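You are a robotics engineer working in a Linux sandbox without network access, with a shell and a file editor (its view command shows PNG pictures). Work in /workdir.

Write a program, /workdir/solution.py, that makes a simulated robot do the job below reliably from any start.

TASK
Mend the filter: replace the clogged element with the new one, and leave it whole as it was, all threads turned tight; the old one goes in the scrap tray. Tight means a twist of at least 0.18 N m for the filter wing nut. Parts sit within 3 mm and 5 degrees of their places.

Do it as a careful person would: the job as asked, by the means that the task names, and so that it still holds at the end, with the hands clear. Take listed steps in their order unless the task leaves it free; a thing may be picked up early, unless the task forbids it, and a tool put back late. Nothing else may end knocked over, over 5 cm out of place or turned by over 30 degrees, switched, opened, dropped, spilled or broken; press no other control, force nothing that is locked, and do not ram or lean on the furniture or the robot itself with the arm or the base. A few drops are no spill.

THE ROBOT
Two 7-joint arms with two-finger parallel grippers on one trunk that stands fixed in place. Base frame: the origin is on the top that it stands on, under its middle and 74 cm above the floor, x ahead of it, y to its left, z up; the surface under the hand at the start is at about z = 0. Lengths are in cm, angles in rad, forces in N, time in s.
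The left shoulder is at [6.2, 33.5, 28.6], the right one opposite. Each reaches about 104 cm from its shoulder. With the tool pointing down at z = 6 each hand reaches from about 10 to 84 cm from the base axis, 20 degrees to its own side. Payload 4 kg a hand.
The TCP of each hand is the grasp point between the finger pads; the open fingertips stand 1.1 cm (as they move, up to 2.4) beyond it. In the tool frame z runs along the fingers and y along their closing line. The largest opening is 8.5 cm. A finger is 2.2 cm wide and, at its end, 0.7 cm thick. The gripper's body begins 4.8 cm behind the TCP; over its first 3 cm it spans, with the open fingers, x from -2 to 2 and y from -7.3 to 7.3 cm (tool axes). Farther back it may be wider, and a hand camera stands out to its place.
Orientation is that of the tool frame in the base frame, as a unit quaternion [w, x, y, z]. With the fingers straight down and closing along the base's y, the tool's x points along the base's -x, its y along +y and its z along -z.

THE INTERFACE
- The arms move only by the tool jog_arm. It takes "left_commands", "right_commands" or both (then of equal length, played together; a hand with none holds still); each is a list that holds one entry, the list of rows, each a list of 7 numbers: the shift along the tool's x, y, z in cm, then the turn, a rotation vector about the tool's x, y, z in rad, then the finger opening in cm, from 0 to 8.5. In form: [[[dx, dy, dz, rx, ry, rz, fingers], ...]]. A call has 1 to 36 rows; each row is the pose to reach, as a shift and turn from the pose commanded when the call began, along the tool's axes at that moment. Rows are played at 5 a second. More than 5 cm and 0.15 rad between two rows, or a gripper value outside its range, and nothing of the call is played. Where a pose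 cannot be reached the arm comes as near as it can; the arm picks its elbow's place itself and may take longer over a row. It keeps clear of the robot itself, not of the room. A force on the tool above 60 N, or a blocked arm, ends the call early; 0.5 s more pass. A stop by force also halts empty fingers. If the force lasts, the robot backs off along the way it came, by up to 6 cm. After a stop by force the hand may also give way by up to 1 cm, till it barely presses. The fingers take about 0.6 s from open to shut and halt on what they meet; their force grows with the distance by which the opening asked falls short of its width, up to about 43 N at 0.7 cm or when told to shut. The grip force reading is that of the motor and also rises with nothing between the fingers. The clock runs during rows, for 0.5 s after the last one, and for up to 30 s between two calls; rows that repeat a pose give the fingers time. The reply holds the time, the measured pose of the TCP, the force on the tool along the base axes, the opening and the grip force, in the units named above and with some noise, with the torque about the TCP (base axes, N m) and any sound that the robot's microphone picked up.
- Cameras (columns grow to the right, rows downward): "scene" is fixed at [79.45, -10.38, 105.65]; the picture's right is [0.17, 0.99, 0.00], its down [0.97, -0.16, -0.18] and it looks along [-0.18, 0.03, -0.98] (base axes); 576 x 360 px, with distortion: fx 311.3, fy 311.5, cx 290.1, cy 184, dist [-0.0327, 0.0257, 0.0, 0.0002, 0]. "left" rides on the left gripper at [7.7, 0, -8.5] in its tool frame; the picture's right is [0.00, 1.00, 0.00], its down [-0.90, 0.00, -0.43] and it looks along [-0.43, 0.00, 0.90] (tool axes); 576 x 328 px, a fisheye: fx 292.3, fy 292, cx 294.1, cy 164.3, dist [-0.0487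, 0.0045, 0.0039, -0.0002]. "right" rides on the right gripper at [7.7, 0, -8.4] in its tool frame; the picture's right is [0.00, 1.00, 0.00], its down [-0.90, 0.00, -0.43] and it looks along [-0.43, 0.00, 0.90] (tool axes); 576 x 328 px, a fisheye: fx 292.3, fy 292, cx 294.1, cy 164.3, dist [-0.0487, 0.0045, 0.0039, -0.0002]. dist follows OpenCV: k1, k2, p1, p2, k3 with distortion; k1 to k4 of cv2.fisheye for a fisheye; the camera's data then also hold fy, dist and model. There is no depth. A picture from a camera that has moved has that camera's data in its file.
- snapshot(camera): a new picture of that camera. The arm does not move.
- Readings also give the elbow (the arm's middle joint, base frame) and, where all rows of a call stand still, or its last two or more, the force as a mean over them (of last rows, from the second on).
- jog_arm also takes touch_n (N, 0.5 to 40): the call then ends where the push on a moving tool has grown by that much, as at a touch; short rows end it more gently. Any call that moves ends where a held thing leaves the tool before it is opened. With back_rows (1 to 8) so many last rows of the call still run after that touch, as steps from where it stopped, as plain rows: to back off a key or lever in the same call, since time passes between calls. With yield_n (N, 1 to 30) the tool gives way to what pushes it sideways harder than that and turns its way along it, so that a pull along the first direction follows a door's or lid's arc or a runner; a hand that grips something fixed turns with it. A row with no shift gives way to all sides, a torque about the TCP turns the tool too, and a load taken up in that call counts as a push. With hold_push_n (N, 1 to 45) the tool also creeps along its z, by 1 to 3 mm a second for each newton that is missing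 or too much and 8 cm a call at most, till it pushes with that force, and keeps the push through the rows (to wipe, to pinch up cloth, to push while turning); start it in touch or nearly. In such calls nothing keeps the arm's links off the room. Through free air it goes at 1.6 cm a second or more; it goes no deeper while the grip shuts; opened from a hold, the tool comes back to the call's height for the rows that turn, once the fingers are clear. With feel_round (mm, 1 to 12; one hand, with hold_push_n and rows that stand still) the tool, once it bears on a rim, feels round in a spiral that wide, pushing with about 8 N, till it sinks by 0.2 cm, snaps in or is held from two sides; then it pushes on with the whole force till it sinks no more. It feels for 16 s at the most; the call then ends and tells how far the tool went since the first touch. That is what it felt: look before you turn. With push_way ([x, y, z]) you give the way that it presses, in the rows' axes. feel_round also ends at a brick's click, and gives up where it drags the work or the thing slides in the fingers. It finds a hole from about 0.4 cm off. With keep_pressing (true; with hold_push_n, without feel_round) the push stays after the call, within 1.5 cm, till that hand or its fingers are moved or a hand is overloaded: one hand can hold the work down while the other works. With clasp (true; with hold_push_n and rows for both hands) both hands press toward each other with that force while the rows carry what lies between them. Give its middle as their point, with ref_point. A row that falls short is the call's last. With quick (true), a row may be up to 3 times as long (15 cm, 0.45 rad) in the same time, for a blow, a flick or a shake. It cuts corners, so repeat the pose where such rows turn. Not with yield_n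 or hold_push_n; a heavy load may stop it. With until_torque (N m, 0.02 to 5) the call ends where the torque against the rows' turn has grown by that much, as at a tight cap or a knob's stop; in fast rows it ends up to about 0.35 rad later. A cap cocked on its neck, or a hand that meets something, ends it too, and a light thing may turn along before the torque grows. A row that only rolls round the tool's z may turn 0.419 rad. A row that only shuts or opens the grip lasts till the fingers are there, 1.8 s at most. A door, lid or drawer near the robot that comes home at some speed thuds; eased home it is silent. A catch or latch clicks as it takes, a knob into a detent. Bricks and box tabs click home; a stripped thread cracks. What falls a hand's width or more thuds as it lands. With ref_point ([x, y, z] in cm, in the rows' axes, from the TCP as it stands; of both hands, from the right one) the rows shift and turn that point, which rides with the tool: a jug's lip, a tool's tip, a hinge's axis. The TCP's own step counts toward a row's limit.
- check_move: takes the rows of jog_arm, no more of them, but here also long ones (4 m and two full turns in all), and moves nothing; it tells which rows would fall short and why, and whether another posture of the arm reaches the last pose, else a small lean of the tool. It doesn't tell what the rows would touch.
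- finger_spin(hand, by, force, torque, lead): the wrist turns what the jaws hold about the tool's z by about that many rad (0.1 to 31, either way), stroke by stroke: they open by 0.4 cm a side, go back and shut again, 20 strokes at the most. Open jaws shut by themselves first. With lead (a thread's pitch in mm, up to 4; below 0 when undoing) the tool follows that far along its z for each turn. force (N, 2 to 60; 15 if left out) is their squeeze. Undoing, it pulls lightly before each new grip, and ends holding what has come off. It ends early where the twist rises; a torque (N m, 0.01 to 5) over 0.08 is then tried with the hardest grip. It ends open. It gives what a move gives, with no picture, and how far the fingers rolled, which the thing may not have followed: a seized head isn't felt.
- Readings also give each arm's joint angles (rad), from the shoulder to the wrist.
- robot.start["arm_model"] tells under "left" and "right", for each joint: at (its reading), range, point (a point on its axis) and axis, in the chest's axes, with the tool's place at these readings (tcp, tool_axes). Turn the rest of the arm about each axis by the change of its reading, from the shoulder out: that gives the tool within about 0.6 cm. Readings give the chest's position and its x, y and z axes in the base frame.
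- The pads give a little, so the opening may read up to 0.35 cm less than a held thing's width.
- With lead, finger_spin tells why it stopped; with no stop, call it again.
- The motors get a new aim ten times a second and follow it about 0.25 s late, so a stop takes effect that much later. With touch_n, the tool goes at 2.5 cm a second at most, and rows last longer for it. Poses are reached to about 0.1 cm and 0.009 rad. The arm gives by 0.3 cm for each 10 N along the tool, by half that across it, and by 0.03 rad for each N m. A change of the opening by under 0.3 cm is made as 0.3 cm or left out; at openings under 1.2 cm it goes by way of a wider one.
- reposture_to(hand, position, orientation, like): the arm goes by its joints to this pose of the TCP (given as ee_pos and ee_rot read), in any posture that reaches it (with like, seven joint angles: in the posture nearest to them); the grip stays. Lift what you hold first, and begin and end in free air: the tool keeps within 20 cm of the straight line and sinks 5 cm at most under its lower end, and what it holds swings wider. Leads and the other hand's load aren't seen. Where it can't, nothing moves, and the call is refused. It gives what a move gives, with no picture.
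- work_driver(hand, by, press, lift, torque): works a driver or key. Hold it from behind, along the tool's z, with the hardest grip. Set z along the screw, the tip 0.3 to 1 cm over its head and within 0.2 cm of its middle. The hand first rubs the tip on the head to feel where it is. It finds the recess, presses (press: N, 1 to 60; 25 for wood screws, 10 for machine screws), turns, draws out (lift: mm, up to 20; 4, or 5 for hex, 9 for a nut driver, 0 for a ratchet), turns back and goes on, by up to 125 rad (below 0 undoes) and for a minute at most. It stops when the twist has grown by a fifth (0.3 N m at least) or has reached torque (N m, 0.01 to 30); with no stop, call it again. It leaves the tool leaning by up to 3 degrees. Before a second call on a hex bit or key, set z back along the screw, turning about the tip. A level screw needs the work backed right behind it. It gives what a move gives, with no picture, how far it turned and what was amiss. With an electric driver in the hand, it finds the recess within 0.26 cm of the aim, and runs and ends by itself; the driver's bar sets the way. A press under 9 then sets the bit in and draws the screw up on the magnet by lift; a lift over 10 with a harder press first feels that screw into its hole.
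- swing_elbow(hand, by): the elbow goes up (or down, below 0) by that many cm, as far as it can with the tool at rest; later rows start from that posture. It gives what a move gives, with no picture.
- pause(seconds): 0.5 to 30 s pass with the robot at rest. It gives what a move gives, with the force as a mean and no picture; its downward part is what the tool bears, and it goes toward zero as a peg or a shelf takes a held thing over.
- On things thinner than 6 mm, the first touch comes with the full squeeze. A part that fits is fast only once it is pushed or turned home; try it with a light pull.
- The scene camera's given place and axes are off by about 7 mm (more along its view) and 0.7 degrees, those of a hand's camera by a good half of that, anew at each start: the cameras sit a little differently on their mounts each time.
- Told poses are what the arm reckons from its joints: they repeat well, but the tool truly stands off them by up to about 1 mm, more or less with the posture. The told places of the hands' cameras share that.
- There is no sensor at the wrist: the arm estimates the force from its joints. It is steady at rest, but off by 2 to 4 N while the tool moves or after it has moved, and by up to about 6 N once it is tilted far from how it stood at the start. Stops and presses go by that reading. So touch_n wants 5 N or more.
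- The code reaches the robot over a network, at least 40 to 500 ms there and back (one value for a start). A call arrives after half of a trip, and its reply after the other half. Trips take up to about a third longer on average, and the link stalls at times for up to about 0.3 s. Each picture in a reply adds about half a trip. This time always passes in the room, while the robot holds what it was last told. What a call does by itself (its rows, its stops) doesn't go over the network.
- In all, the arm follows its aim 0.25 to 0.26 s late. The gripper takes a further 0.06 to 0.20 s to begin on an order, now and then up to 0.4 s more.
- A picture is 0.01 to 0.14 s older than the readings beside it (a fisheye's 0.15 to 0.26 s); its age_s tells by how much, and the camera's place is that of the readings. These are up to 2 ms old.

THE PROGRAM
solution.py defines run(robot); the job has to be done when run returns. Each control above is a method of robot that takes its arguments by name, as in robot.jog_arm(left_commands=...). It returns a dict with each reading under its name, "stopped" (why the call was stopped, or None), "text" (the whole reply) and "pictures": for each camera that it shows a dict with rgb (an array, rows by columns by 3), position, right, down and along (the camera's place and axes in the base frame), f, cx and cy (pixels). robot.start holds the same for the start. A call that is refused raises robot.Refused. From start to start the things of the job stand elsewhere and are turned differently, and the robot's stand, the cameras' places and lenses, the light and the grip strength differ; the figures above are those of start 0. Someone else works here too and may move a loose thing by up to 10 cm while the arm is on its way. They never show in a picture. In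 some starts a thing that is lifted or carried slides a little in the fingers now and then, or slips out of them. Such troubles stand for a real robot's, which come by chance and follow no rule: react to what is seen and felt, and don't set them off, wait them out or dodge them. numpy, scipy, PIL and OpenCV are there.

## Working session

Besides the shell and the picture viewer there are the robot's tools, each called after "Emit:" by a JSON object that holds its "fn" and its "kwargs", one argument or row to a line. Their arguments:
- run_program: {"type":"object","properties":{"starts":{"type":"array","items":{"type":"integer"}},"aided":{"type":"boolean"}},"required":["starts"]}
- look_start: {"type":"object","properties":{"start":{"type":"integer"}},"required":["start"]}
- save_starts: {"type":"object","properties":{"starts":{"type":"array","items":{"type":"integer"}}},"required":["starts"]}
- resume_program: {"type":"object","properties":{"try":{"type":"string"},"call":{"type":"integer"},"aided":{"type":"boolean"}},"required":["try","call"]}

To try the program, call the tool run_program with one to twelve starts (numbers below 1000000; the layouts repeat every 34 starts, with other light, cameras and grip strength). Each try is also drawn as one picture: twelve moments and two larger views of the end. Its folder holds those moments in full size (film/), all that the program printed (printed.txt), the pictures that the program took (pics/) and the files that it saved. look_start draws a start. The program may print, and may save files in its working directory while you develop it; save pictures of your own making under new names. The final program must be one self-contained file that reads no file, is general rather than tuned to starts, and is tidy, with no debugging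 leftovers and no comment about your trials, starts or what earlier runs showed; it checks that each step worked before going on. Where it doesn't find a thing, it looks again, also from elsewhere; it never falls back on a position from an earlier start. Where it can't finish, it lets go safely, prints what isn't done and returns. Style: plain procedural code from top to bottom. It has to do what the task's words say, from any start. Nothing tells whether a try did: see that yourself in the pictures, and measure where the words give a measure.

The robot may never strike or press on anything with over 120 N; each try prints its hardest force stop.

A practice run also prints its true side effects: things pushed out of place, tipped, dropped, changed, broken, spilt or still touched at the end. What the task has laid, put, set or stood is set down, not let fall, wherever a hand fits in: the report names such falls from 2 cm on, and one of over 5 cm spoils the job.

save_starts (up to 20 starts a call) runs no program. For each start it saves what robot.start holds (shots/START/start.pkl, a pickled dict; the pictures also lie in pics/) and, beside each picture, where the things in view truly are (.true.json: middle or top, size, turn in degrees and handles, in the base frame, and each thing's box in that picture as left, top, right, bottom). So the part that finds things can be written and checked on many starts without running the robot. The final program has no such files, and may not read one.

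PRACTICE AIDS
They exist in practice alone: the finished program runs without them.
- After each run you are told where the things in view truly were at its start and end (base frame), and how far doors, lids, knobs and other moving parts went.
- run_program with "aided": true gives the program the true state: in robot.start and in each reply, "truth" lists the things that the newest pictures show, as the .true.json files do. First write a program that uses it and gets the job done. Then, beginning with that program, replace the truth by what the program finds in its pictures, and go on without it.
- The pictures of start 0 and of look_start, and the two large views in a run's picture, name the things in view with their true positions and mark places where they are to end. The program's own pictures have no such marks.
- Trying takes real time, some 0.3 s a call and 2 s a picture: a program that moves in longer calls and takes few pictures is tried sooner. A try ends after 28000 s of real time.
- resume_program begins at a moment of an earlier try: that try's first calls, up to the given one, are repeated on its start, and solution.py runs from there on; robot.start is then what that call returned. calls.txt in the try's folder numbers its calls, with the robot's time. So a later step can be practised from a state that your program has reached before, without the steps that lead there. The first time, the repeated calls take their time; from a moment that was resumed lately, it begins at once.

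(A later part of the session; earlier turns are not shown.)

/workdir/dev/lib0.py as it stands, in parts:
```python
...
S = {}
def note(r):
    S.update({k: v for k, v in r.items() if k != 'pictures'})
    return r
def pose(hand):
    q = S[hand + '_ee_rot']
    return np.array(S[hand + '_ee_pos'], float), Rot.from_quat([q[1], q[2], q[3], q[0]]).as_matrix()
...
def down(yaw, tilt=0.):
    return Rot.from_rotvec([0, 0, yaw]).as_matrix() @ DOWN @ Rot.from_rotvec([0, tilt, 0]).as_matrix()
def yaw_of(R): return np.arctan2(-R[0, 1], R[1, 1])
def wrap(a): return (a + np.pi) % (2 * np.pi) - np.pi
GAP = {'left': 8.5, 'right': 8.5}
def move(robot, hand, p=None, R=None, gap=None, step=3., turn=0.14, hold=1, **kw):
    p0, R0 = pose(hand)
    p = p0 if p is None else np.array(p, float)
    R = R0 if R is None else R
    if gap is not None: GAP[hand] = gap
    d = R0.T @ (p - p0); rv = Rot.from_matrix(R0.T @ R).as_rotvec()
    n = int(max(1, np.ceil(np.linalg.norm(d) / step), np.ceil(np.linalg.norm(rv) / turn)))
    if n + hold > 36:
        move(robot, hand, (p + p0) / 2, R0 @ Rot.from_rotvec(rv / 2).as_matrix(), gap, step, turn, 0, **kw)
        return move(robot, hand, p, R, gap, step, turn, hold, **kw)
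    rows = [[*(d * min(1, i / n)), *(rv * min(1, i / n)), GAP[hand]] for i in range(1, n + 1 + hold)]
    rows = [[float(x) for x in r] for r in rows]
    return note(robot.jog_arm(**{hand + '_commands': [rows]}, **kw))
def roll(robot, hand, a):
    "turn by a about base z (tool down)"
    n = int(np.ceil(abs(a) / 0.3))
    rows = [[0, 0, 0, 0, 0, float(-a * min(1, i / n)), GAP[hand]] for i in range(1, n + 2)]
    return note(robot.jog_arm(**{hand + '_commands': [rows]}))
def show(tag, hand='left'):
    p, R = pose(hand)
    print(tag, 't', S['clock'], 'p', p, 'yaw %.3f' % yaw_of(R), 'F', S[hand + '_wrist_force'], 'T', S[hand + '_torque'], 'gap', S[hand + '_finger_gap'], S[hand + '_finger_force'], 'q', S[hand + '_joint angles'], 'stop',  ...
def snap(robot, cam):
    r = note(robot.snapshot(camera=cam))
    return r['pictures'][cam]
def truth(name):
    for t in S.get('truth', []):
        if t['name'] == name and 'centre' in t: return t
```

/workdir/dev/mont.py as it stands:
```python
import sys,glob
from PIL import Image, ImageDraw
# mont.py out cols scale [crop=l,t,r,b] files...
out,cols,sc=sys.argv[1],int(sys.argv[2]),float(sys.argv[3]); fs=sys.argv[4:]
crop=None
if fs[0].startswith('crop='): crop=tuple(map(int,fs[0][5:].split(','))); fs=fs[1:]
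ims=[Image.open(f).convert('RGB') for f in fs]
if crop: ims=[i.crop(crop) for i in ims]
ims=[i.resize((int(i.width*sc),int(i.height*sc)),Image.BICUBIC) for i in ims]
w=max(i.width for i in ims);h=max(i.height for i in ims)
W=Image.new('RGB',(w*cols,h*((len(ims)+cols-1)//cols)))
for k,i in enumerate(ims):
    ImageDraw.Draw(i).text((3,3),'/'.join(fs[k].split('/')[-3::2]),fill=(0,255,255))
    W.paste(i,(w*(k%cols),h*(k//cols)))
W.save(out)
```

View /workdir/dev/a.png

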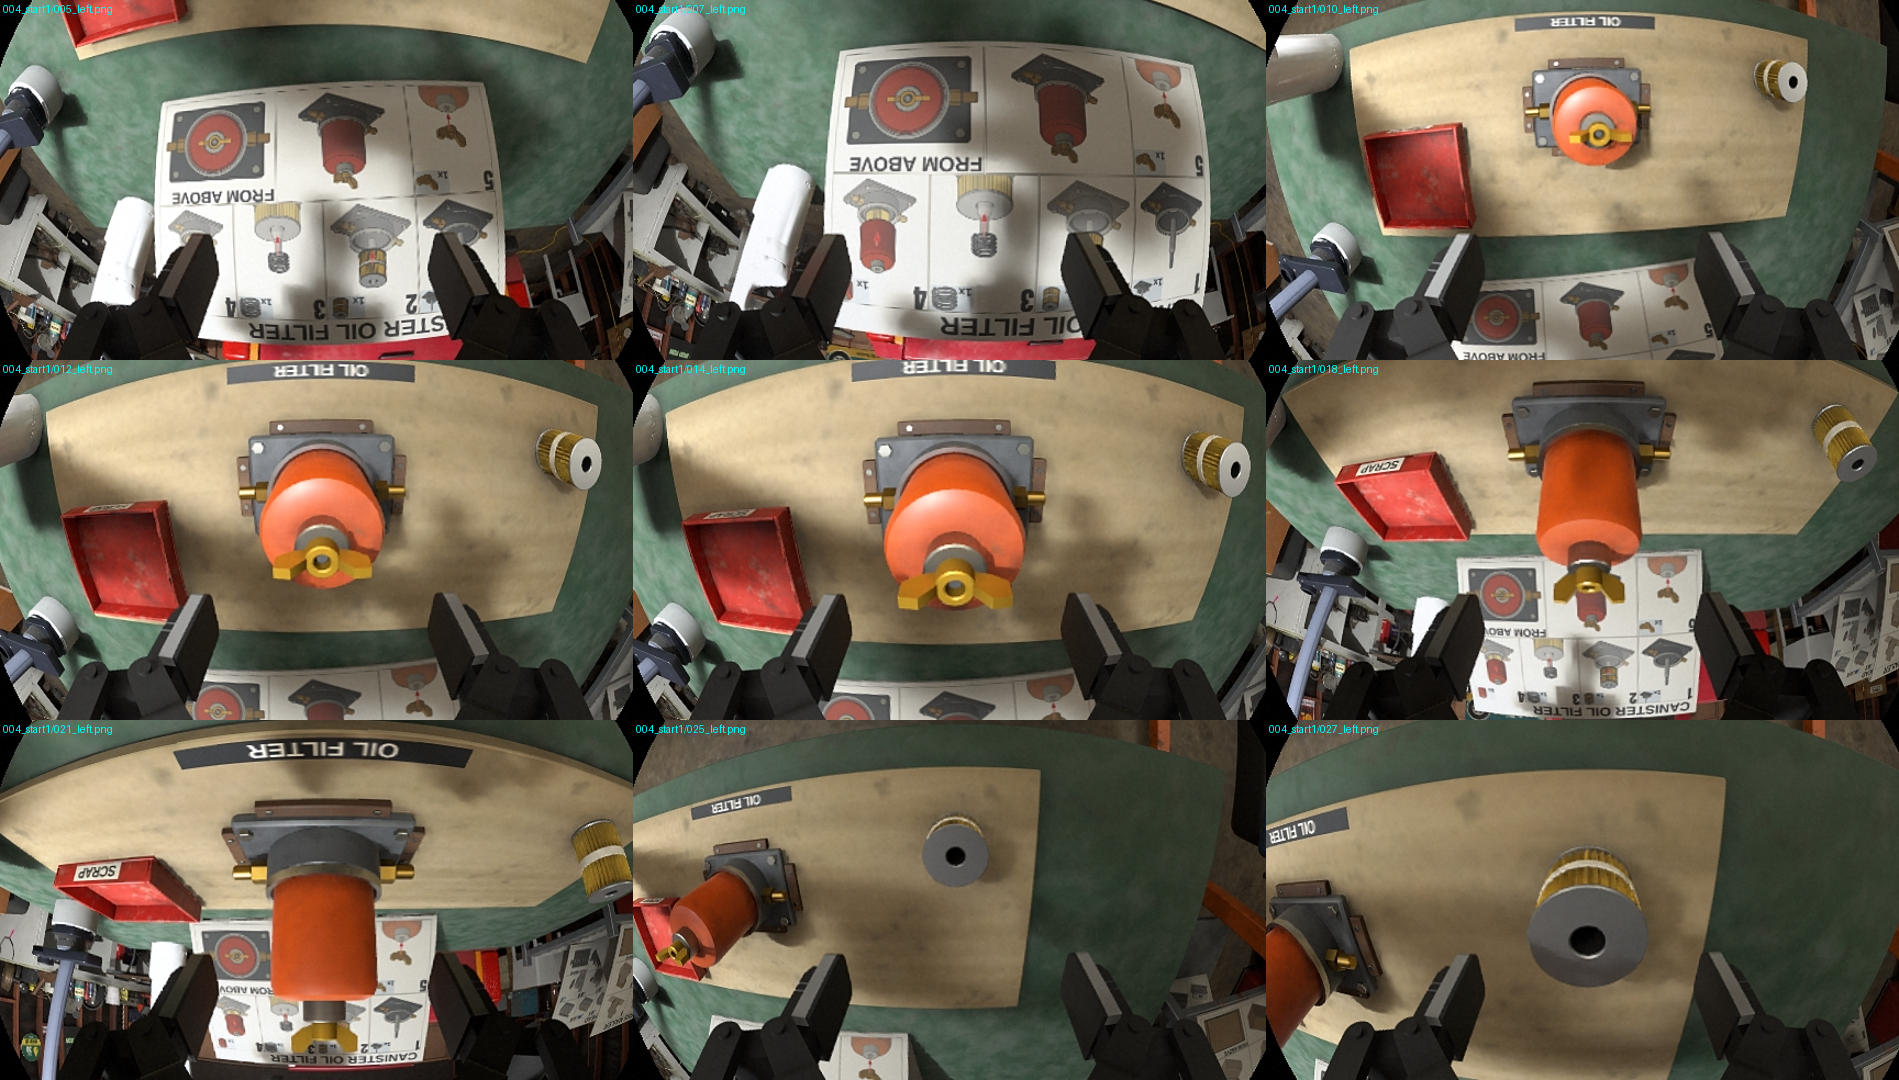

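```bash
cd /workdir; cat >> dev/lib0.py <<'E'
def grip(robot, hand, gap, n=1):
    GAP[hand] = gap
    return note(robot.jog_arm(**{hand + '_commands': [[[0, 0, 0, 0, 0, 0, float(gap)]] * n]}))
def screw(robot, hand, a, dz, step=0.3, **kw):
    n = int(np.ceil(abs(a) / step))
    rows = [[0, 0, float(-dz * min(1, i / n)), 0, 0, float(-a * min(1, i / n)), GAP[hand]] for i in range(1, n + 2)]
    return note(robot.jog_arm(**{hand + '_commands': [rows]}, **kw))
def tr(*names):
    for t in S.get('truth', []):
        if 'centre' in t and not any(w in t['name'] for w in ('board', 'leaflet', 'tray')): print('   ', t['name'], t['centre'], t['size'], t['yaw'], t['tilt'], t['foot_top_z'])
E
cat > dev/e2.py <<'E'
def run(robot):
    note(robot.start)
    h = 'left'
    move(robot, 'right', [25, -40, 42])
    r = move(robot, h, [42, 40, 34]); show('a')
    roll(robot, h, -np.pi); show('b')
    for g in (8.5, 7.5, 5, 3, 1.8, 0):
        move(robot, h, [62, 12, 10], down(np.pi), gap=g)
        move(robot, h, [62, 12, 4.6], down(np.pi), gap=g); show('pre')
        move(robot, h, [62, 12, 2], down(np.pi), step=0.1, touch_n=6); show('touch %.1f' % g)
    move(robot, h, [62, 12, 26], down(np.pi), gap=6)
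    move(robot, h, [47, 21.5, 26], down(np.pi))
    move(robot, h, [47, 21.5, 18.0], down(np.pi));move(robot, h, [47, 21.5, 18.0], down(np.pi), hold=3); show('at nut'); snap(robot, h)
    grip(robot, h, 0, 3); show('gripped'); snap(robot, h); tr()
    for i in range(6):
        screw(robot, h, np.pi / 6, 0.125 / 12, step=0.1); show('turn')
    snap(robot, h); tr()
    grip(robot, h, 6); snap(robot, h); tr()
E
cat dev/lib0.py dev/e2.py > solution.py
```

```text
(no output)
```

Emit:
{"fn": "run_program", "kwargs": {
  "starts": [1],
  "aided": true
}}

```text
start 1: the program ran to its end; ended at 88 s after 37 calls; force stops 0; side effects: none; picture: runs/005_start1/film.png
truly, at the start (base frame, cm): new element middle [72.7, 26.4, 4.6], turned 180.0 degrees; filter canister middle [47.0, 21.5, 10.5], turned 180.0 degrees; filter wing nut middle [47.0, 21.5, 16.6], turned 180.0 degrees; scrap tray top [23.5, 13.5, 1.9], turned 180.0 degrees; oil filter leaflet middle [45.1, -14.2, 13.3], turned -176.0 degrees; scrap tray middle [23.5, 13.5, 2.9], turned 180.0 degrees; oil filter base middle [47.0, 21.5, 8.9], turned 180.0 degrees; oil filter parts board middle [47.0, 18.5, 1.1], turned 180.0 degrees
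truly, at the end (base frame, cm): new element middle [72.7, 26.4, 4.6], turned 180.0 degrees; filter canister middle [47.0, 21.5, 10.5], turned 180.0 degrees; filter wing nut middle [47.0, 21.5, 16.7], turned -1.0 degrees; scrap tray top [23.5, 13.5, 1.9], turned 180.0 degrees; oil filter base middle [47.0, 21.5, 8.9], turned 180.0 degrees; oil filter parts board middle [47.0, 18.5, 1.1], turned 180.0 degrees; scrap tray middle [23.5, 13.5, 2.9], turned 180.0 degrees; oil filter leaflet middle [45.1, -14.2, 13.3], turned -176.0 degrees
.96  3.87] yaw -3.140 F [-0.5, -0.3, 1.4] T [0.19, 0.06, -0.12] gap 0.0 25.2 q [-0.023, 1.129, -0.867, 1.218, 0.85, 1.155, -0.876] stop stopped in row 12 (left hand): the force on the tool changed by as much as was asked; the commanded pose now lies on the row's line, as far along as the tool got
at nut t 66.3 p [47.02 21.52 18.04] yaw -3.142 F [0.4, -0.9, -0.1] T [0.3, 0.02, -0.01] gap 6.0 0.1 q [-0.398, 0.661, -1.066, 1.745, 0.639, 1.129, -0.871] stop None
gripped t 69.2 p [47.   21.49 18.02] yaw 3.142 F [1.4, -3.1, -1.3] T [0.4, 0.16, -0.06] gap 1.8 34.3 q [-0.405, 0.658, -1.07, 1.752, 0.637, 1.119, -0.871] stop None
    new element [72.7, 26.4, 4.6] [5.4, 5.1, 6.2] 180.0 0 [1.5, 7.7]
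    filter canister [47.0, 21.5, 10.5] [7.5, 7.5, 10.0] 180.0 0 [5.5, 15.5]
    filter wing nut [47.0, 21.5, 16.6] [4.6, 1.8, 2.3] 180.0 0 [15.5, 17.8]
    oil filter base [47.0, 21.5, 8.9] [14.4, 9.6, 14.7] 180.0 0 [1.5, 16.2]
turn t 72.2 p [47.   21.5  18.03] yaw -2.624 F [-0.2, -0.6, -1.7] T [0.36, 0.0, -0.16] gap 1.8 34.2 q [-0.344, 0.597, -0.935, 1.749, 0.534, 1.072, -1.292] stop None
turn t 74.7 p [46.99 21.51 18.03] yaw -2.099 F [-1.2, -1.1, 1.3] T [0.3, -0.18, -0.01] gap 1.8 34.4 q [-0.269, 0.541, -0.794, 1.756, 0.438, 1.026, -1.726] stop None
turn t 77.1 p [46.98 21.51 18.04] yaw -1.571 F [0.1, 0.4, 0.3] T [0.12, -0.06, -0.05] gap 1.8 34.0 q [-0.188, 0.501, -0.658, 1.758, 0.349, 1.0, -2.171] stop None
turn t 79.5 p [46.95 21.51 18.05] yaw -1.050 F [-0.3, -0.1, 1.5] T [0.1, 0.08, -0.01] gap 1.8 33.4 q [-0.106, 0.468, -0.531, 1.765, 0.276, 0.977, -2.623] stop None
turn t 81.8 p [46.96 21.5  18.06] yaw -0.526 F [-0.4, -0.9, 0.2] T [0.06, 0.08, -0.16] gap 1.8 33.1 q [0.108, 0.426, -0.223, 1.766, 0.108, 0.962, -2.99] stop None
turn t 84.2 p [46.96 21.49 18.07] yaw -0.006 F [-2.1, -2.0, -1.7] T [0.21, 0.16, 0.05] gap 1.8 34.1 q [0.752, 0.466, 0.691, 1.792, -0.354, 1.007, -3.056] stop None
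    new element [72.7, 26.4, 4.6] [5.4, 5.1, 6.2] 180.0 0 [1.5, 7.7]
    filter canister [47.0, 21.5, 10.5] [7.5, 7.5, 10.0] 180.0 0 [5.5, 15.5]
    filter wing nut [47.0, 21.5, 16.7] [4.6, 1.8, 2.3] -1.0 0 [15.6, 17.9]
    oil filter base [47.0, 21.5, 8.9] [14.4, 9.6, 14.7] 180.0 0 [1.5, 16.2]
    new element [72.7, 26.4, 4.6] [5.4, 5.1, 6.2] 180.0 0 [1.5, 7.7]
    filter canister [47.0, 21.5, 10.5] [7.5, 7.5, 10.0] 180.0 0 [5.5, 15.5]
    filter wing nut [47.0, 21.5, 16.7] [4.6, 1.8, 2.3] -1.0 0 [15.6, 17.9]
    oil filter base [47.0, 21.5, 8.9] [14.4, 9.6, 14.7] 180.0 0 [1.5, 16.2]
```

```bash
cd /workdir; grep -E "^(touch|pre)" runs/005_start1/printed.txt | cut -c1-120; ls runs/005_start1/pics | grep png; python3 dev/mont.py dev/a.png 2 2.5 crop=144,100,444,328 $(ls runs/005_start1/pics/*left.png | tail -4)
```

```text
pre t 15.2 p [62.04 11.93  4.55] yaw 3.136 F [0.3, 0.6, -1.0] T [0.06, 0.0, -0.03] gap 8.52 0.1 q [-0.033, 1.136, -0.911
touch 8.5 t 20.8 p [61.99 12.06  2.57] yaw -3.140 F [-0.3, -1.9, 2.0] T [0.35, 0.02, 0.02] gap 8.52 0.5 q [-0.03, 1.159,
pre t 24.2 p [61.94 11.97  4.58] yaw 3.136 F [0.8, -0.4, 0.6] T [0.17, 0.04, -0.12] gap 7.52 0.0 q [-0.026, 1.122, -0.88
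touch 7.5 t 29.6 p [62.03 11.92  2.94] yaw 3.136 F [0.5, -0.9, 1.3] T [0.37, -0.03, -0.16] gap 7.56 0.6 q [-0.026, 1.15,
pre t 33.0 p [62.   12.    4.52] yaw -3.138 F [-0.5, -1.3, 0.1] T [0.35, -0.11, -0.14] gap 5.04 0.1 q [-0.028, 1.127, -0
touch 5.0 t 37.1 p [62.02 11.99  3.57] yaw -3.138 F [1.6, 0.7, 1.3] T [0.11, 0.16, -0.15] gap 5.04 0.3 q [-0.024, 1.138,
pre t 40.5 p [62.05 12.01  4.53] yaw -3.140 F [-0.6, -0.2, -0.1] T [0.16, -0.1, 0.0] gap 3.04 0.0 q [-0.026, 1.126, -0.8
touch 3.0 t 44.1 p [62.01 11.95  3.85] yaw -3.140 F [0.6, 0.4, 0.0] T [0.2, 0.13, 0.17] gap 3.04 0.3 q [-0.023, 1.133, -
pre t 47.5 p [61.96 12.02  4.51] yaw -3.140 F [-0.5, -0.7, -1.2] T [0.37, -0.05, -0.01] gap 1.84 0.1 q [-0.024, 1.122, -
touch 1.8 t 50.7 p [61.99 11.97  3.92] yaw 3.136 F [-1.0, -0.7, -0.2] T [0.47, -0.15, -0.21] gap 1.84 0.1 q [-0.023, 1.1
pre t 54.1 p [62.03 11.99  4.62] yaw -3.140 F [0.9, -0.4, 0.5] T [0.14, -0.04, -0.18] gap 0.0 24.7 q [-0.026, 1.121, -0.
touch 0.0 t 57.5 p [62.01 11.96  3.87] yaw -3.140 F [-0.5, -0.3, 1.4] T [0.19, 0.06, -0.12] gap 0.0 25.2 q [-0.023, 1.12
000_left.png
000_right.png
000_scene.png
035_left.png
038_left.png
047_left.png
049_left.png
```

View /workdir/dev/a.png

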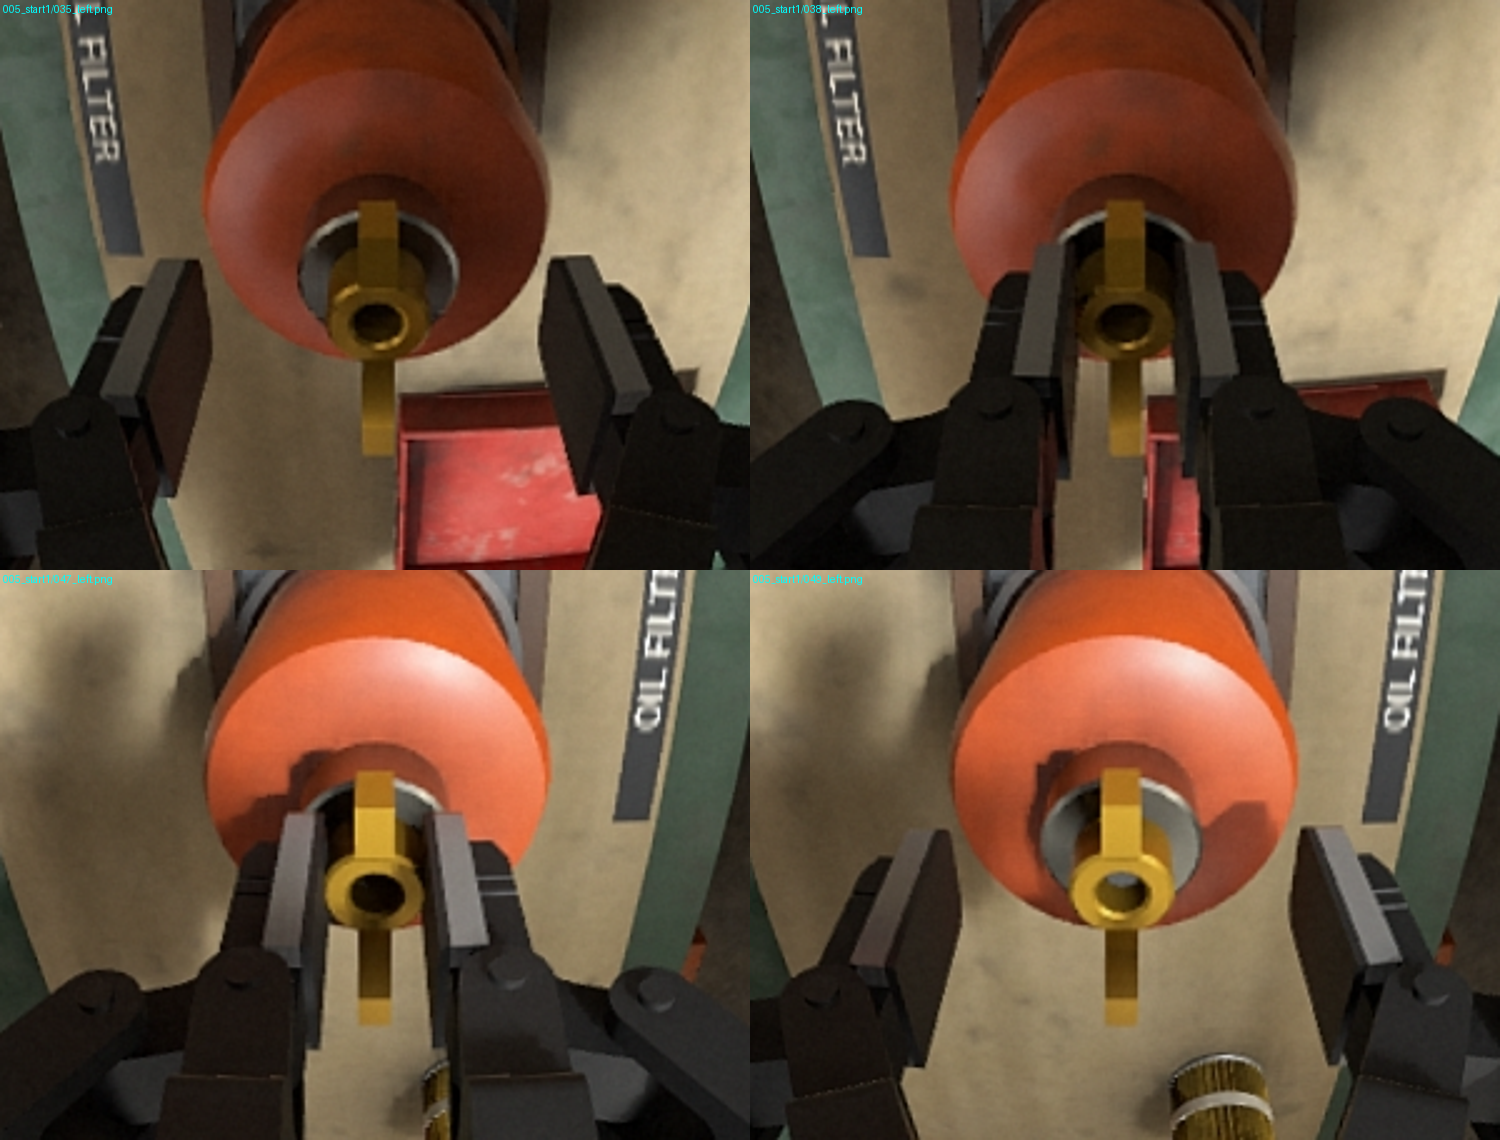

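```bash
cd /workdir; tail -3 runs/005_start1/calls.txt; cat > dev/e3.py <<'E'
def run(robot):
    note(robot.start)
    h = 'left'; GAP[h] = 6
    roll(robot, h, -np.pi); show('back')
    z = 18.06
    for i in range(14):
        move(robot, h, [47, 21.5, z], down(np.pi)); 
        grip(robot, h, 0, 2)
        screw(robot, h, np.pi/2, 0.031, step=0.3); 
        screw(robot, h, np.pi/2, 0.031, step=0.3); show('turn')
        z += 0.0625
        f0 = S[h+'_wrist_force'][2]
        grip(robot, h, 6); snap(robot, h); tr()
        z = truth('filter wing nut')['foot_top_z'][0] + 2.5
        if truth('filter wing nut')['foot_top_z'][0] > 16.25: break
        roll(robot, h, -np.pi)
E
cat dev/lib0.py dev/e3.py > solution.py
```

```text
35 84.8 s snapshot
36 86.6 s jog_arm
37 87.2 s snapshot
```

Emit:
{"fn": "resume_program", "kwargs": {
  "try": "005_start1",
  "call": 37,
  "aided": true
}}

```text
start 1: the program ran to its end; ended at 292 s after 99 calls; force stops 0; side effects: none; picture: runs/006_start1/film.png
truly, at the start (base frame, cm): new element middle [72.7, 26.4, 4.6], turned 180.0 degrees; filter canister middle [47.0, 21.5, 10.5], turned 180.0 degrees; filter wing nut middle [47.0, 21.5, 16.6], turned 180.0 degrees; scrap tray top [23.5, 13.5, 1.9], turned 180.0 degrees; oil filter leaflet middle [45.1, -14.2, 13.3], turned -176.0 degrees; scrap tray middle [23.5, 13.5, 2.9], turned 180.0 degrees; oil filter base middle [47.0, 21.5, 8.9], turned 180.0 degrees; oil filter parts board middle [47.0, 18.5, 1.1], turned 180.0 degrees
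truly, at the end (base frame, cm): new element middle [72.7, 26.4, 4.6], turned 180.0 degrees; filter canister middle [47.0, 21.5, 10.5], turned -180.0 degrees; filter wing nut middle [47.0, 21.5, 17.3], turned -22.0 degrees; scrap tray top [23.5, 13.5, 1.9], turned 180.0 degrees; oil filter base middle [47.0, 21.5, 8.9], turned 180.0 degrees; oil filter parts board middle [47.0, 18.5, 1.1], turned 180.0 degrees; scrap tray middle [23.5, 13.5, 2.9], turned 180.0 degrees; oil filter leaflet middle [45.1, -14.2, 13.3], turned -176.0 degrees
.5, 10.0] -180.0 0 [5.5, 15.5]
    filter wing nut [47.0, 21.5, 17.3] [4.6, 1.8, 2.3] 158.0 0 [16.1, 18.4]
    oil filter base [47.0, 21.5, 8.9] [14.4, 9.6, 14.7] -180.0 0 [1.5, 16.2]
turn t 228.7 p [46.98 21.42 18.66] yaw 0.004 F [1.7, -0.7, 0.0] T [0.4, 0.33, -0.2] gap 1.64 33.7 q [1.122, 0.913, 1.595, 1.794, -0.923, 1.452, -2.505] stop None
    new element [72.7, 26.4, 4.6] [5.4, 5.1, 6.2] 180.0 0 [1.5, 7.7]
    filter canister [47.0, 21.5, 10.5] [7.5, 7.5, 10.0] -180.0 0 [5.5, 15.5]
    filter wing nut [47.0, 21.4, 17.3] [4.6, 1.8, 2.3] -22.0 0 [16.2, 18.5]
    oil filter base [47.0, 21.5, 8.9] [14.4, 9.6, 14.7] -180.0 0 [1.5, 16.2]
turn t 242.7 p [46.96 21.5  18.72] yaw 0.004 F [0.0, -0.6, 0.4] T [0.18, 0.03, 0.05] gap 1.64 33.9 q [1.121, 0.913, 1.597, 1.796, -0.925, 1.456, -2.499] stop None
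    new element [72.7, 26.4, 4.6] [5.4, 5.1, 6.2] 180.0 0 [1.5, 7.7]
    filter canister [47.0, 21.5, 10.5] [7.5, 7.5, 10.0] -180.0 0 [5.5, 15.5]
    filter wing nut [47.0, 21.5, 17.3] [4.6, 1.8, 2.3] 158.0 0 [16.2, 18.5]
    oil filter base [47.0, 21.5, 8.9] [14.4, 9.6, 14.7] -180.0 0 [1.5, 16.2]
turn t 256.9 p [46.92 21.44 18.88] yaw 0.008 F [-5.9, 2.7, -0.2] T [0.33, -0.11, 0.06] gap 1.64 33.6 q [1.121, 0.934, 1.623, 1.787, -0.937, 1.489, -2.492] stop None
    new element [72.7, 26.4, 4.6] [5.4, 5.1, 6.2] 180.0 0 [1.5, 7.7]
    filter canister [47.0, 21.5, 10.5] [7.5, 7.5, 10.0] -180.0 0 [5.5, 15.5]
    filter wing nut [47.0, 21.4, 17.3] [4.6, 1.8, 2.3] -22.0 0 [16.2, 18.5]
    oil filter base [47.0, 21.4, 8.9] [14.4, 9.6, 14.7] -180.0 0 [1.5, 16.2]
turn t 271.4 p [47.01 21.43 18.72] yaw 0.002 F [-1.1, -2.5, -0.4] T [0.34, -0.25, -0.07] gap 1.68 34.2 q [1.122, 0.951, 1.641, 1.794, -0.955, 1.494, -2.473] stop None
    new element [72.7, 26.4, 4.6] [5.4, 5.1, 6.2] 180.0 0 [1.5, 7.7]
    filter canister [47.0, 21.4, 10.5] [7.5, 7.5, 10.0] -179.0 0 [5.5, 15.5]
    filter wing nut [47.0, 21.5, 17.3] [4.6, 1.8, 2.3] 158.0 0 [16.2, 18.5]
    oil filter base [47.0, 21.4, 8.9] [14.4, 9.6, 14.7] 180.0 0 [1.5, 16.2]
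turn t 285.7 p [47.05 21.5  18.75] yaw -0.002 F [0.3, -0.9, -1.4] T [0.26, -0.17, -0.1] gap 1.68 33.5 q [1.114, 0.927, 1.609, 1.789, -0.935, 1.475, -2.484] stop None
    new element [72.7, 26.4, 4.6] [5.4, 5.1, 6.2] 180.0 0 [1.5, 7.7]
    filter canister [47.0, 21.5, 10.5] [7.5, 7.5, 10.0] -180.0 0 [5.5, 15.5]
    filter wing nut [47.0, 21.5, 17.3] [4.6, 1.8, 2.3] -22.0 0 [16.2, 18.5]
    oil filter base [47.0, 21.5, 8.9] [14.4, 9.6, 14.7] 180.0 0 [1.5, 16.2]
```

```bash
cd /workdir; grep -E "^(turn|back|    filter wing)" runs/006_start1/printed.txt | cut -c1-190 | head -20;  python3 dev/mont.py dev/a.png 4 2 crop=194,120,394,328 $(ls runs/006_start1/pics/*left.png | tail -12)
```

```text
back t 91.4 p [47.04 21.57 18.07] yaw 3.138 F [-0.6, -1.0, 0.5] T [0.18, -0.26, -0.02] gap 6.04 0.0 q [-0.286, 0.555, -0.829, 1.752, 0.466, 1.04, -0.707] stop None
turn t 99.3 p [47.   21.46 18.12] yaw 0.004 F [0.3, 2.5, -0.6] T [-0.02, 0.03, -0.08] gap 1.8 34.4 q [1.115, 0.892, 1.553, 1.801, -0.909, 1.415, -2.52] stop None
    filter wing nut [47.0, 21.5, 16.8] [4.6, 1.8, 2.3] 179.0 0 [15.6, 17.9]
turn t 113.5 p [46.93 21.46 18.16] yaw 0.006 F [-3.6, 1.4, -1.5] T [0.25, -0.16, -0.21] gap 1.8 33.9 q [1.119, 0.918, 1.588, 1.806, -0.934, 1.443, -2.496] stop None
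    filter wing nut [47.0, 21.5, 16.8] [4.6, 1.8, 2.3] -2.0 0 [15.7, 18.0]
turn t 127.7 p [46.95 21.44 18.35] yaw -0.000 F [-1.0, 0.5, -0.9] T [0.43, 0.19, 0.05] gap 1.8 33.5 q [1.115, 0.934, 1.609, 1.799, -0.944, 1.47, -2.478] stop None
    filter wing nut [47.0, 21.5, 16.9] [4.6, 1.8, 2.3] 178.0 0 [15.7, 18.0]
turn t 141.7 p [46.98 21.46 18.25] yaw 0.006 F [-3.4, -1.2, -1.4] T [0.23, -0.06, -0.11] gap 1.8 34.1 q [1.115, 0.956, 1.63, 1.798, -0.96, 1.492, -2.47] stop None
    filter wing nut [47.0, 21.5, 17.0] [4.6, 1.8, 2.3] -4.0 0 [15.8, 18.1]
turn t 156.2 p [46.95 21.46 18.39] yaw 0.006 F [-3.2, 0.5, -1.7] T [0.19, 0.08, -0.19] gap 1.8 33.7 q [1.117, 0.929, 1.602, 1.796, -0.937, 1.466, -2.492] stop None
    filter wing nut [47.0, 21.5, 17.0] [4.6, 1.8, 2.3] 175.0 0 [15.9, 18.2]
turn t 170.2 p [46.96 21.45 18.47] yaw 0.002 F [-0.3, -0.7, -0.3] T [0.25, 0.16, -0.12] gap 1.8 33.6 q [1.124, 0.942, 1.623, 1.799, -0.948, 1.475, -2.48] stop None
    filter wing nut [47.0, 21.5, 17.1] [4.6, 1.8, 2.3] -6.0 0 [15.9, 18.2]
turn t 184.3 p [46.92 21.44 18.41] yaw 0.008 F [-2.7, 1.9, -0.3] T [0.12, 0.25, -0.06] gap 1.76 33.4 q [1.122, 0.92, 1.595, 1.799, -0.929, 1.45, -2.503] stop None
    filter wing nut [47.0, 21.5, 17.1] [4.6, 1.8, 2.3] 172.0 0 [16.0, 18.3]
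turn t 199.3 p [47.02 21.48 18.53] yaw 0.004 F [-2.4, -1.9, -0.7] T [0.2, 0.02, -0.06] gap 1.68 33.9 q [1.122, 0.916, 1.599, 1.803, -0.934, 1.449, -2.494] stop None
    filter wing nut [47.0, 21.5, 17.2] [4.6, 1.8, 2.3] -21.0 0 [16.1, 18.4]
turn t 214.1 p [46.95 21.48 18.61] yaw -0.004 F [-1.6, 0.6, -2.3] T [0.2, -0.01, -0.08] gap 1.68 34.0 q [1.122, 0.937, 1.623, 1.798, -0.946, 1.477, -2.475] stop None
    filter wing nut [47.0, 21.5, 17.3] [4.6, 1.8, 2.3] 158.0 0 [16.1, 18.4]
turn t 228.7 p [46.98 21.42 18.66] yaw 0.004 F [1.7, -0.7, 0.0] T [0.4, 0.33, -0.2] gap 1.64 33.7 q [1.122, 0.913, 1.595, 1.794, -0.923, 1.452, -2.505] stop None
```

View /workdir/dev/a.png

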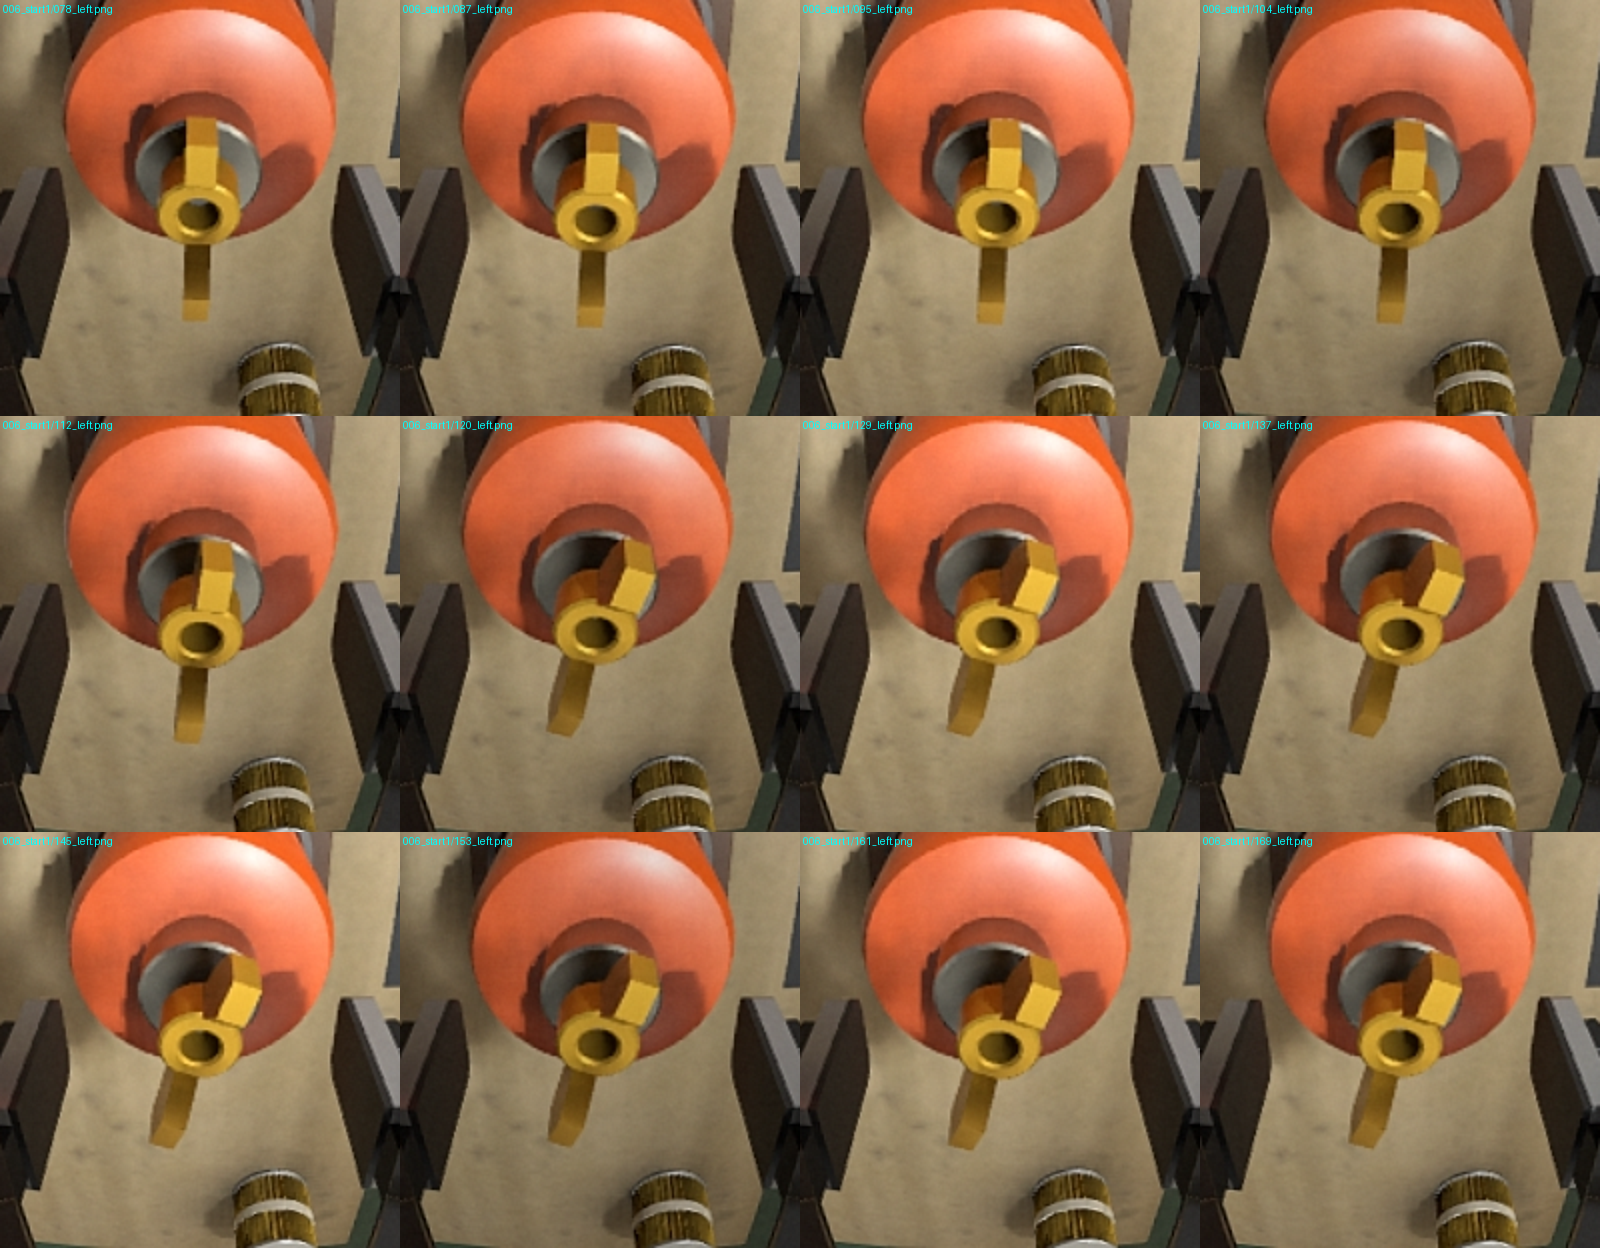

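```bash
cd /workdir; tail -2 runs/006_start1/calls.txt; cat > dev/e4.py <<'E'
def run(robot):
    note(robot.start)
    h = 'left'; GAP[h] = 6
    roll(robot, h, -np.pi); show('back')
    D = down(np.pi)
    move(robot, h, [47, 21.5, 18.7], D); grip(robot, h, 0, 2); show('g')
    move(robot, h, [47, 21.5, 20], D, step=0.2); show('lift'); snap(robot, h); tr()
    move(robot, h, [47, 21.5, 26], D)
    move(robot, h, [33, 28, 26], D)
    move(robot, h, [33, 28, 4.6], D); snap(robot, h); tr()
    move(robot, h, [33, 28, 3.5], D, step=0.1, touch_n=5); show('set')
    grip(robot, h, 6); move(robot, h, [33, 28, 8], D); snap(robot, h); tr()
    move(robot, h, [33, 28, 24], D, gap=8.5)
    move(robot, h, [47, 21.5, 24], D); 
    move(robot, h, [47, 21.5, 19], D); snap(robot, h); tr()
    move(robot, h, [47, 21.5, 16.6], D); snap(robot, h);grip(robot, h, 0, 2); show('g boss'); snap(robot, h); tr()
    move(robot, h, [47, 21.5, 29], D, step=1); show('lift'); snap(robot, h); tr(); snap(robot, 'scene'); tr()
    move(robot, h, [62, 10, 29], D)
    move(robot, h, [62, 10, 13.2], D); snap(robot, h); tr()
    move(robot, h, [62, 10, 12], D, step=0.1, touch_n=5); show('set')
    grip(robot, h, 8.5); move(robot, h, [62, 10, 17], D); snap(robot, h); tr()
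    move(robot, h, [62, 10, 24], D)
    move(robot, h, [47, 21.5, 24], D); snap(robot, h); tr()
    move(robot, h, [47, 21.5, 19], D); snap(robot, h); tr()
    move(robot, h, [47, 21.5, 15], D); snap(robot, h); tr()
    move(robot, h, [47, 21.5, 22], D)
    roll(robot, h, np.pi / 2)
    move(robot, h, [47, 33, 20], down(-np.pi/2, -0.8))
    move(robot, h, [47, 28, 11], down(-np.pi/2, -0.8)); snap(robot, h); tr()
    move(robot, h, [47, 33, 20], down(-np.pi/2, -0.8))
    move(robot, h, [47, 21.5, 24], down(-np.pi/2))
    roll(robot, h, -np.pi / 2)
E
cat dev/lib0.py dev/e4.py > solution.py
```

```text
135 288.3 s snapshot
136 292.2 s jog_arm
```

Emit:
{"fn": "resume_program", "kwargs": {
  "try": "006_start1",
  "call": 136,
  "aided": true
}}

```text
start 1: the program crashed; ended at 1789 s after 993 calls; force stops 0; side effects: of nut is still touched; picture: runs/007_start1/film.png
truly, at the start (base frame, cm): new element middle [72.7, 26.4, 4.6], turned 180.0 degrees; filter canister middle [47.0, 21.5, 10.5], turned 180.0 degrees; filter wing nut middle [47.0, 21.5, 16.6], turned 180.0 degrees; scrap tray top [23.5, 13.5, 1.9], turned 180.0 degrees; oil filter leaflet middle [45.1, -14.2, 13.3], turned -176.0 degrees; scrap tray middle [23.5, 13.5, 2.9], turned 180.0 degrees; oil filter base middle [47.0, 21.5, 8.9], turned 180.0 degrees; oil filter parts board middle [47.0, 18.5, 1.1], turned 180.0 degrees
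truly, at the end (base frame, cm): new element middle [72.6, 26.4, 4.6], turned 180.0 degrees; filter canister middle [46.8, 21.5, 10.5], turned -180.0 degrees; filter wing nut middle [46.8, 21.4, 17.3], turned -60.0 degrees; scrap tray top [23.4, 13.5, 1.9], turned -180.0 degrees; oil filter base middle [46.8, 21.4, 8.9], turned -180.0 degrees; oil filter parts board middle [46.9, 18.5, 1.1], turned -180.0 degrees; scrap tray middle [23.4, 13.5, 2.9], turned -180.0 degrees; oil filter leaflet middle [45.1, -14.2, 13.3], turned -176.0 degrees
^^^^^^^^^^^^^^^
  File "solution.py", line 24, in move
    move(robot, hand, (p + p0) / 2, R0 @ Rot.from_rotvec(rv / 2).as_matrix(), gap, step, turn, 0, **kw)
    ~~~~^^^^^^^^^^^^^^^^^^^^^^^^^^^^^^^^^^^^^^^^^^^^^^^^^^^^^^^^^^^^^^^^^^^^^^^^^^^^^^^^^^^^^^^^^^^^^^^
  File "solution.py", line 25, in move
    return move(robot, hand, p, R, gap, step, turn, hold, **kw)
  File "solution.py", line 25, in move
    return move(robot, hand, p, R, gap, step, turn, hold, **kw)
  File "solution.py", line 25, in move
    return move(robot, hand, p, R, gap, step, turn, hold, **kw)
  [Previous line repeated 981 more times]
  File "solution.py", line 24, in move
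    move(robot, hand, (p + p0) / 2, R0 @ Rot.from_rotvec(rv / 2).as_matrix(), gap, step, turn, 0, **kw)
    ~~~~^^^^^^^^^^^^^^^^^^^^^^^^^^^^^^^^^^^^^^^^^^^^^^^^^^^^^^^^^^^^^^^^^^^^^^^^^^^^^^^^^^^^^^^^^^^^^^^
  File "solution.py", line 28, in move
    return note(robot.jog_arm(**{hand + '_commands': [rows]}, **kw))
                ~~~~~~~~~~~~~^^^^^^^^^^^^^^^^^^^^^^^^^^^^^^^^^^^^^^
    ~~~~~~~~~^^^^^^^^^^^^^^^^^^^^^^^^^^^^^^^^^^^^^^^^^^^^^^^^^^^^^^^^^^^^^^^^^^^^^^^^^^^^^^^^^^^^
    for chunk in iterable:
                 ^^^^^^^^
    yield from _iterencode_dict(o, _current_indent_level)
    yield from chunks
    yield from chunks
    yield from chunks
    yield from chunks
    yield buf + _floatstr(value)
                ~~~~~~~~~^^^^^^^
RecursionError: maximum recursion depth exceeded
```

```bash
cd /workdir; python3 - <<'E'
s=open('dev/lib0.py').read()
a=s.index('def move(');b=s.index('def roll(')
new='''SHOULDER = {'left': np.array([6.2, 33.5, 28.6]), 'right': np.array([6.2, -33.5, 28.6])}
def easy_yaw(hand, p):
    return np.arctan2(p[1] - SHOULDER[hand][1], p[0] - SHOULDER[hand][0]) + np.pi
def wound_yaw(hand):
    p, R = pose(hand)
    guess = easy_yaw(hand, p) + S[hand + '_joint angles'][6] * (1 if hand == 'right' else -1)
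    return guess + wrap(yaw_of(R) - guess)
def move(robot, hand, p=None, yaw=None, tilt=0., gap=None, step=3., turn=0.14, hold=1, **kw):
    if gap is not None: GAP[hand] = gap
    p0, R0 = pose(hand); y0 = wound_yaw(hand)
    p = p0 if p is None else np.array(p, float)
    yaw = y0 if yaw is None else yaw
    t0 = Rot.from_matrix(down(y0).T @ R0).as_rotvec()
    t1 = np.array([0, tilt, 0.])
    n = int(max(1, np.ceil(np.linalg.norm(p - p0) / step), np.ceil(np.hypot(yaw - y0, np.linalg.norm(t1 - t0)) / turn)))
    way = [(p0 + (p - p0) * u, down(y0 + (yaw - y0) * u) @ Rot.from_rotvec(t0 + (t1 - t0) * u).as_matrix()) for u in np.arange(1, n + 1) / n]
    m = 20 if abs(yaw - y0) > 2.8 else 36 - hold
    for k in range(0, n, m):
        part = way[k:k + m] + ([way[-1]] * hold if k + m >= n else [])
        p0, R0 = pose(hand)
        rows = [[*map(float, R0.T @ (q - p0)), *map(float, Rot.from_matrix(R0.T @ R).as_rotvec()), float(GAP[hand])] for q, R in part]
        r = note(robot.jog_arm(**{hand + '_commands': [rows]}, **kw))
        if r['stopped']: break
    return r
'''
open('dev/lib0.py','w').write(s[:a]+new+s[b:])
s=open('dev/e4.py').read()
s=s.replace("    roll(robot, h, -np.pi); show('back')\n","").replace("D = down(np.pi)","D = np.pi").replace("down(-np.pi/2, -0.8)","1.5*np.pi, -0.8").replace("down(-np.pi/2)","1.5*np.pi")
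open('dev/e4.py','w').write(s)
E
cat dev/lib0.py dev/e4.py > solution.py
```

```text
(no output)
```

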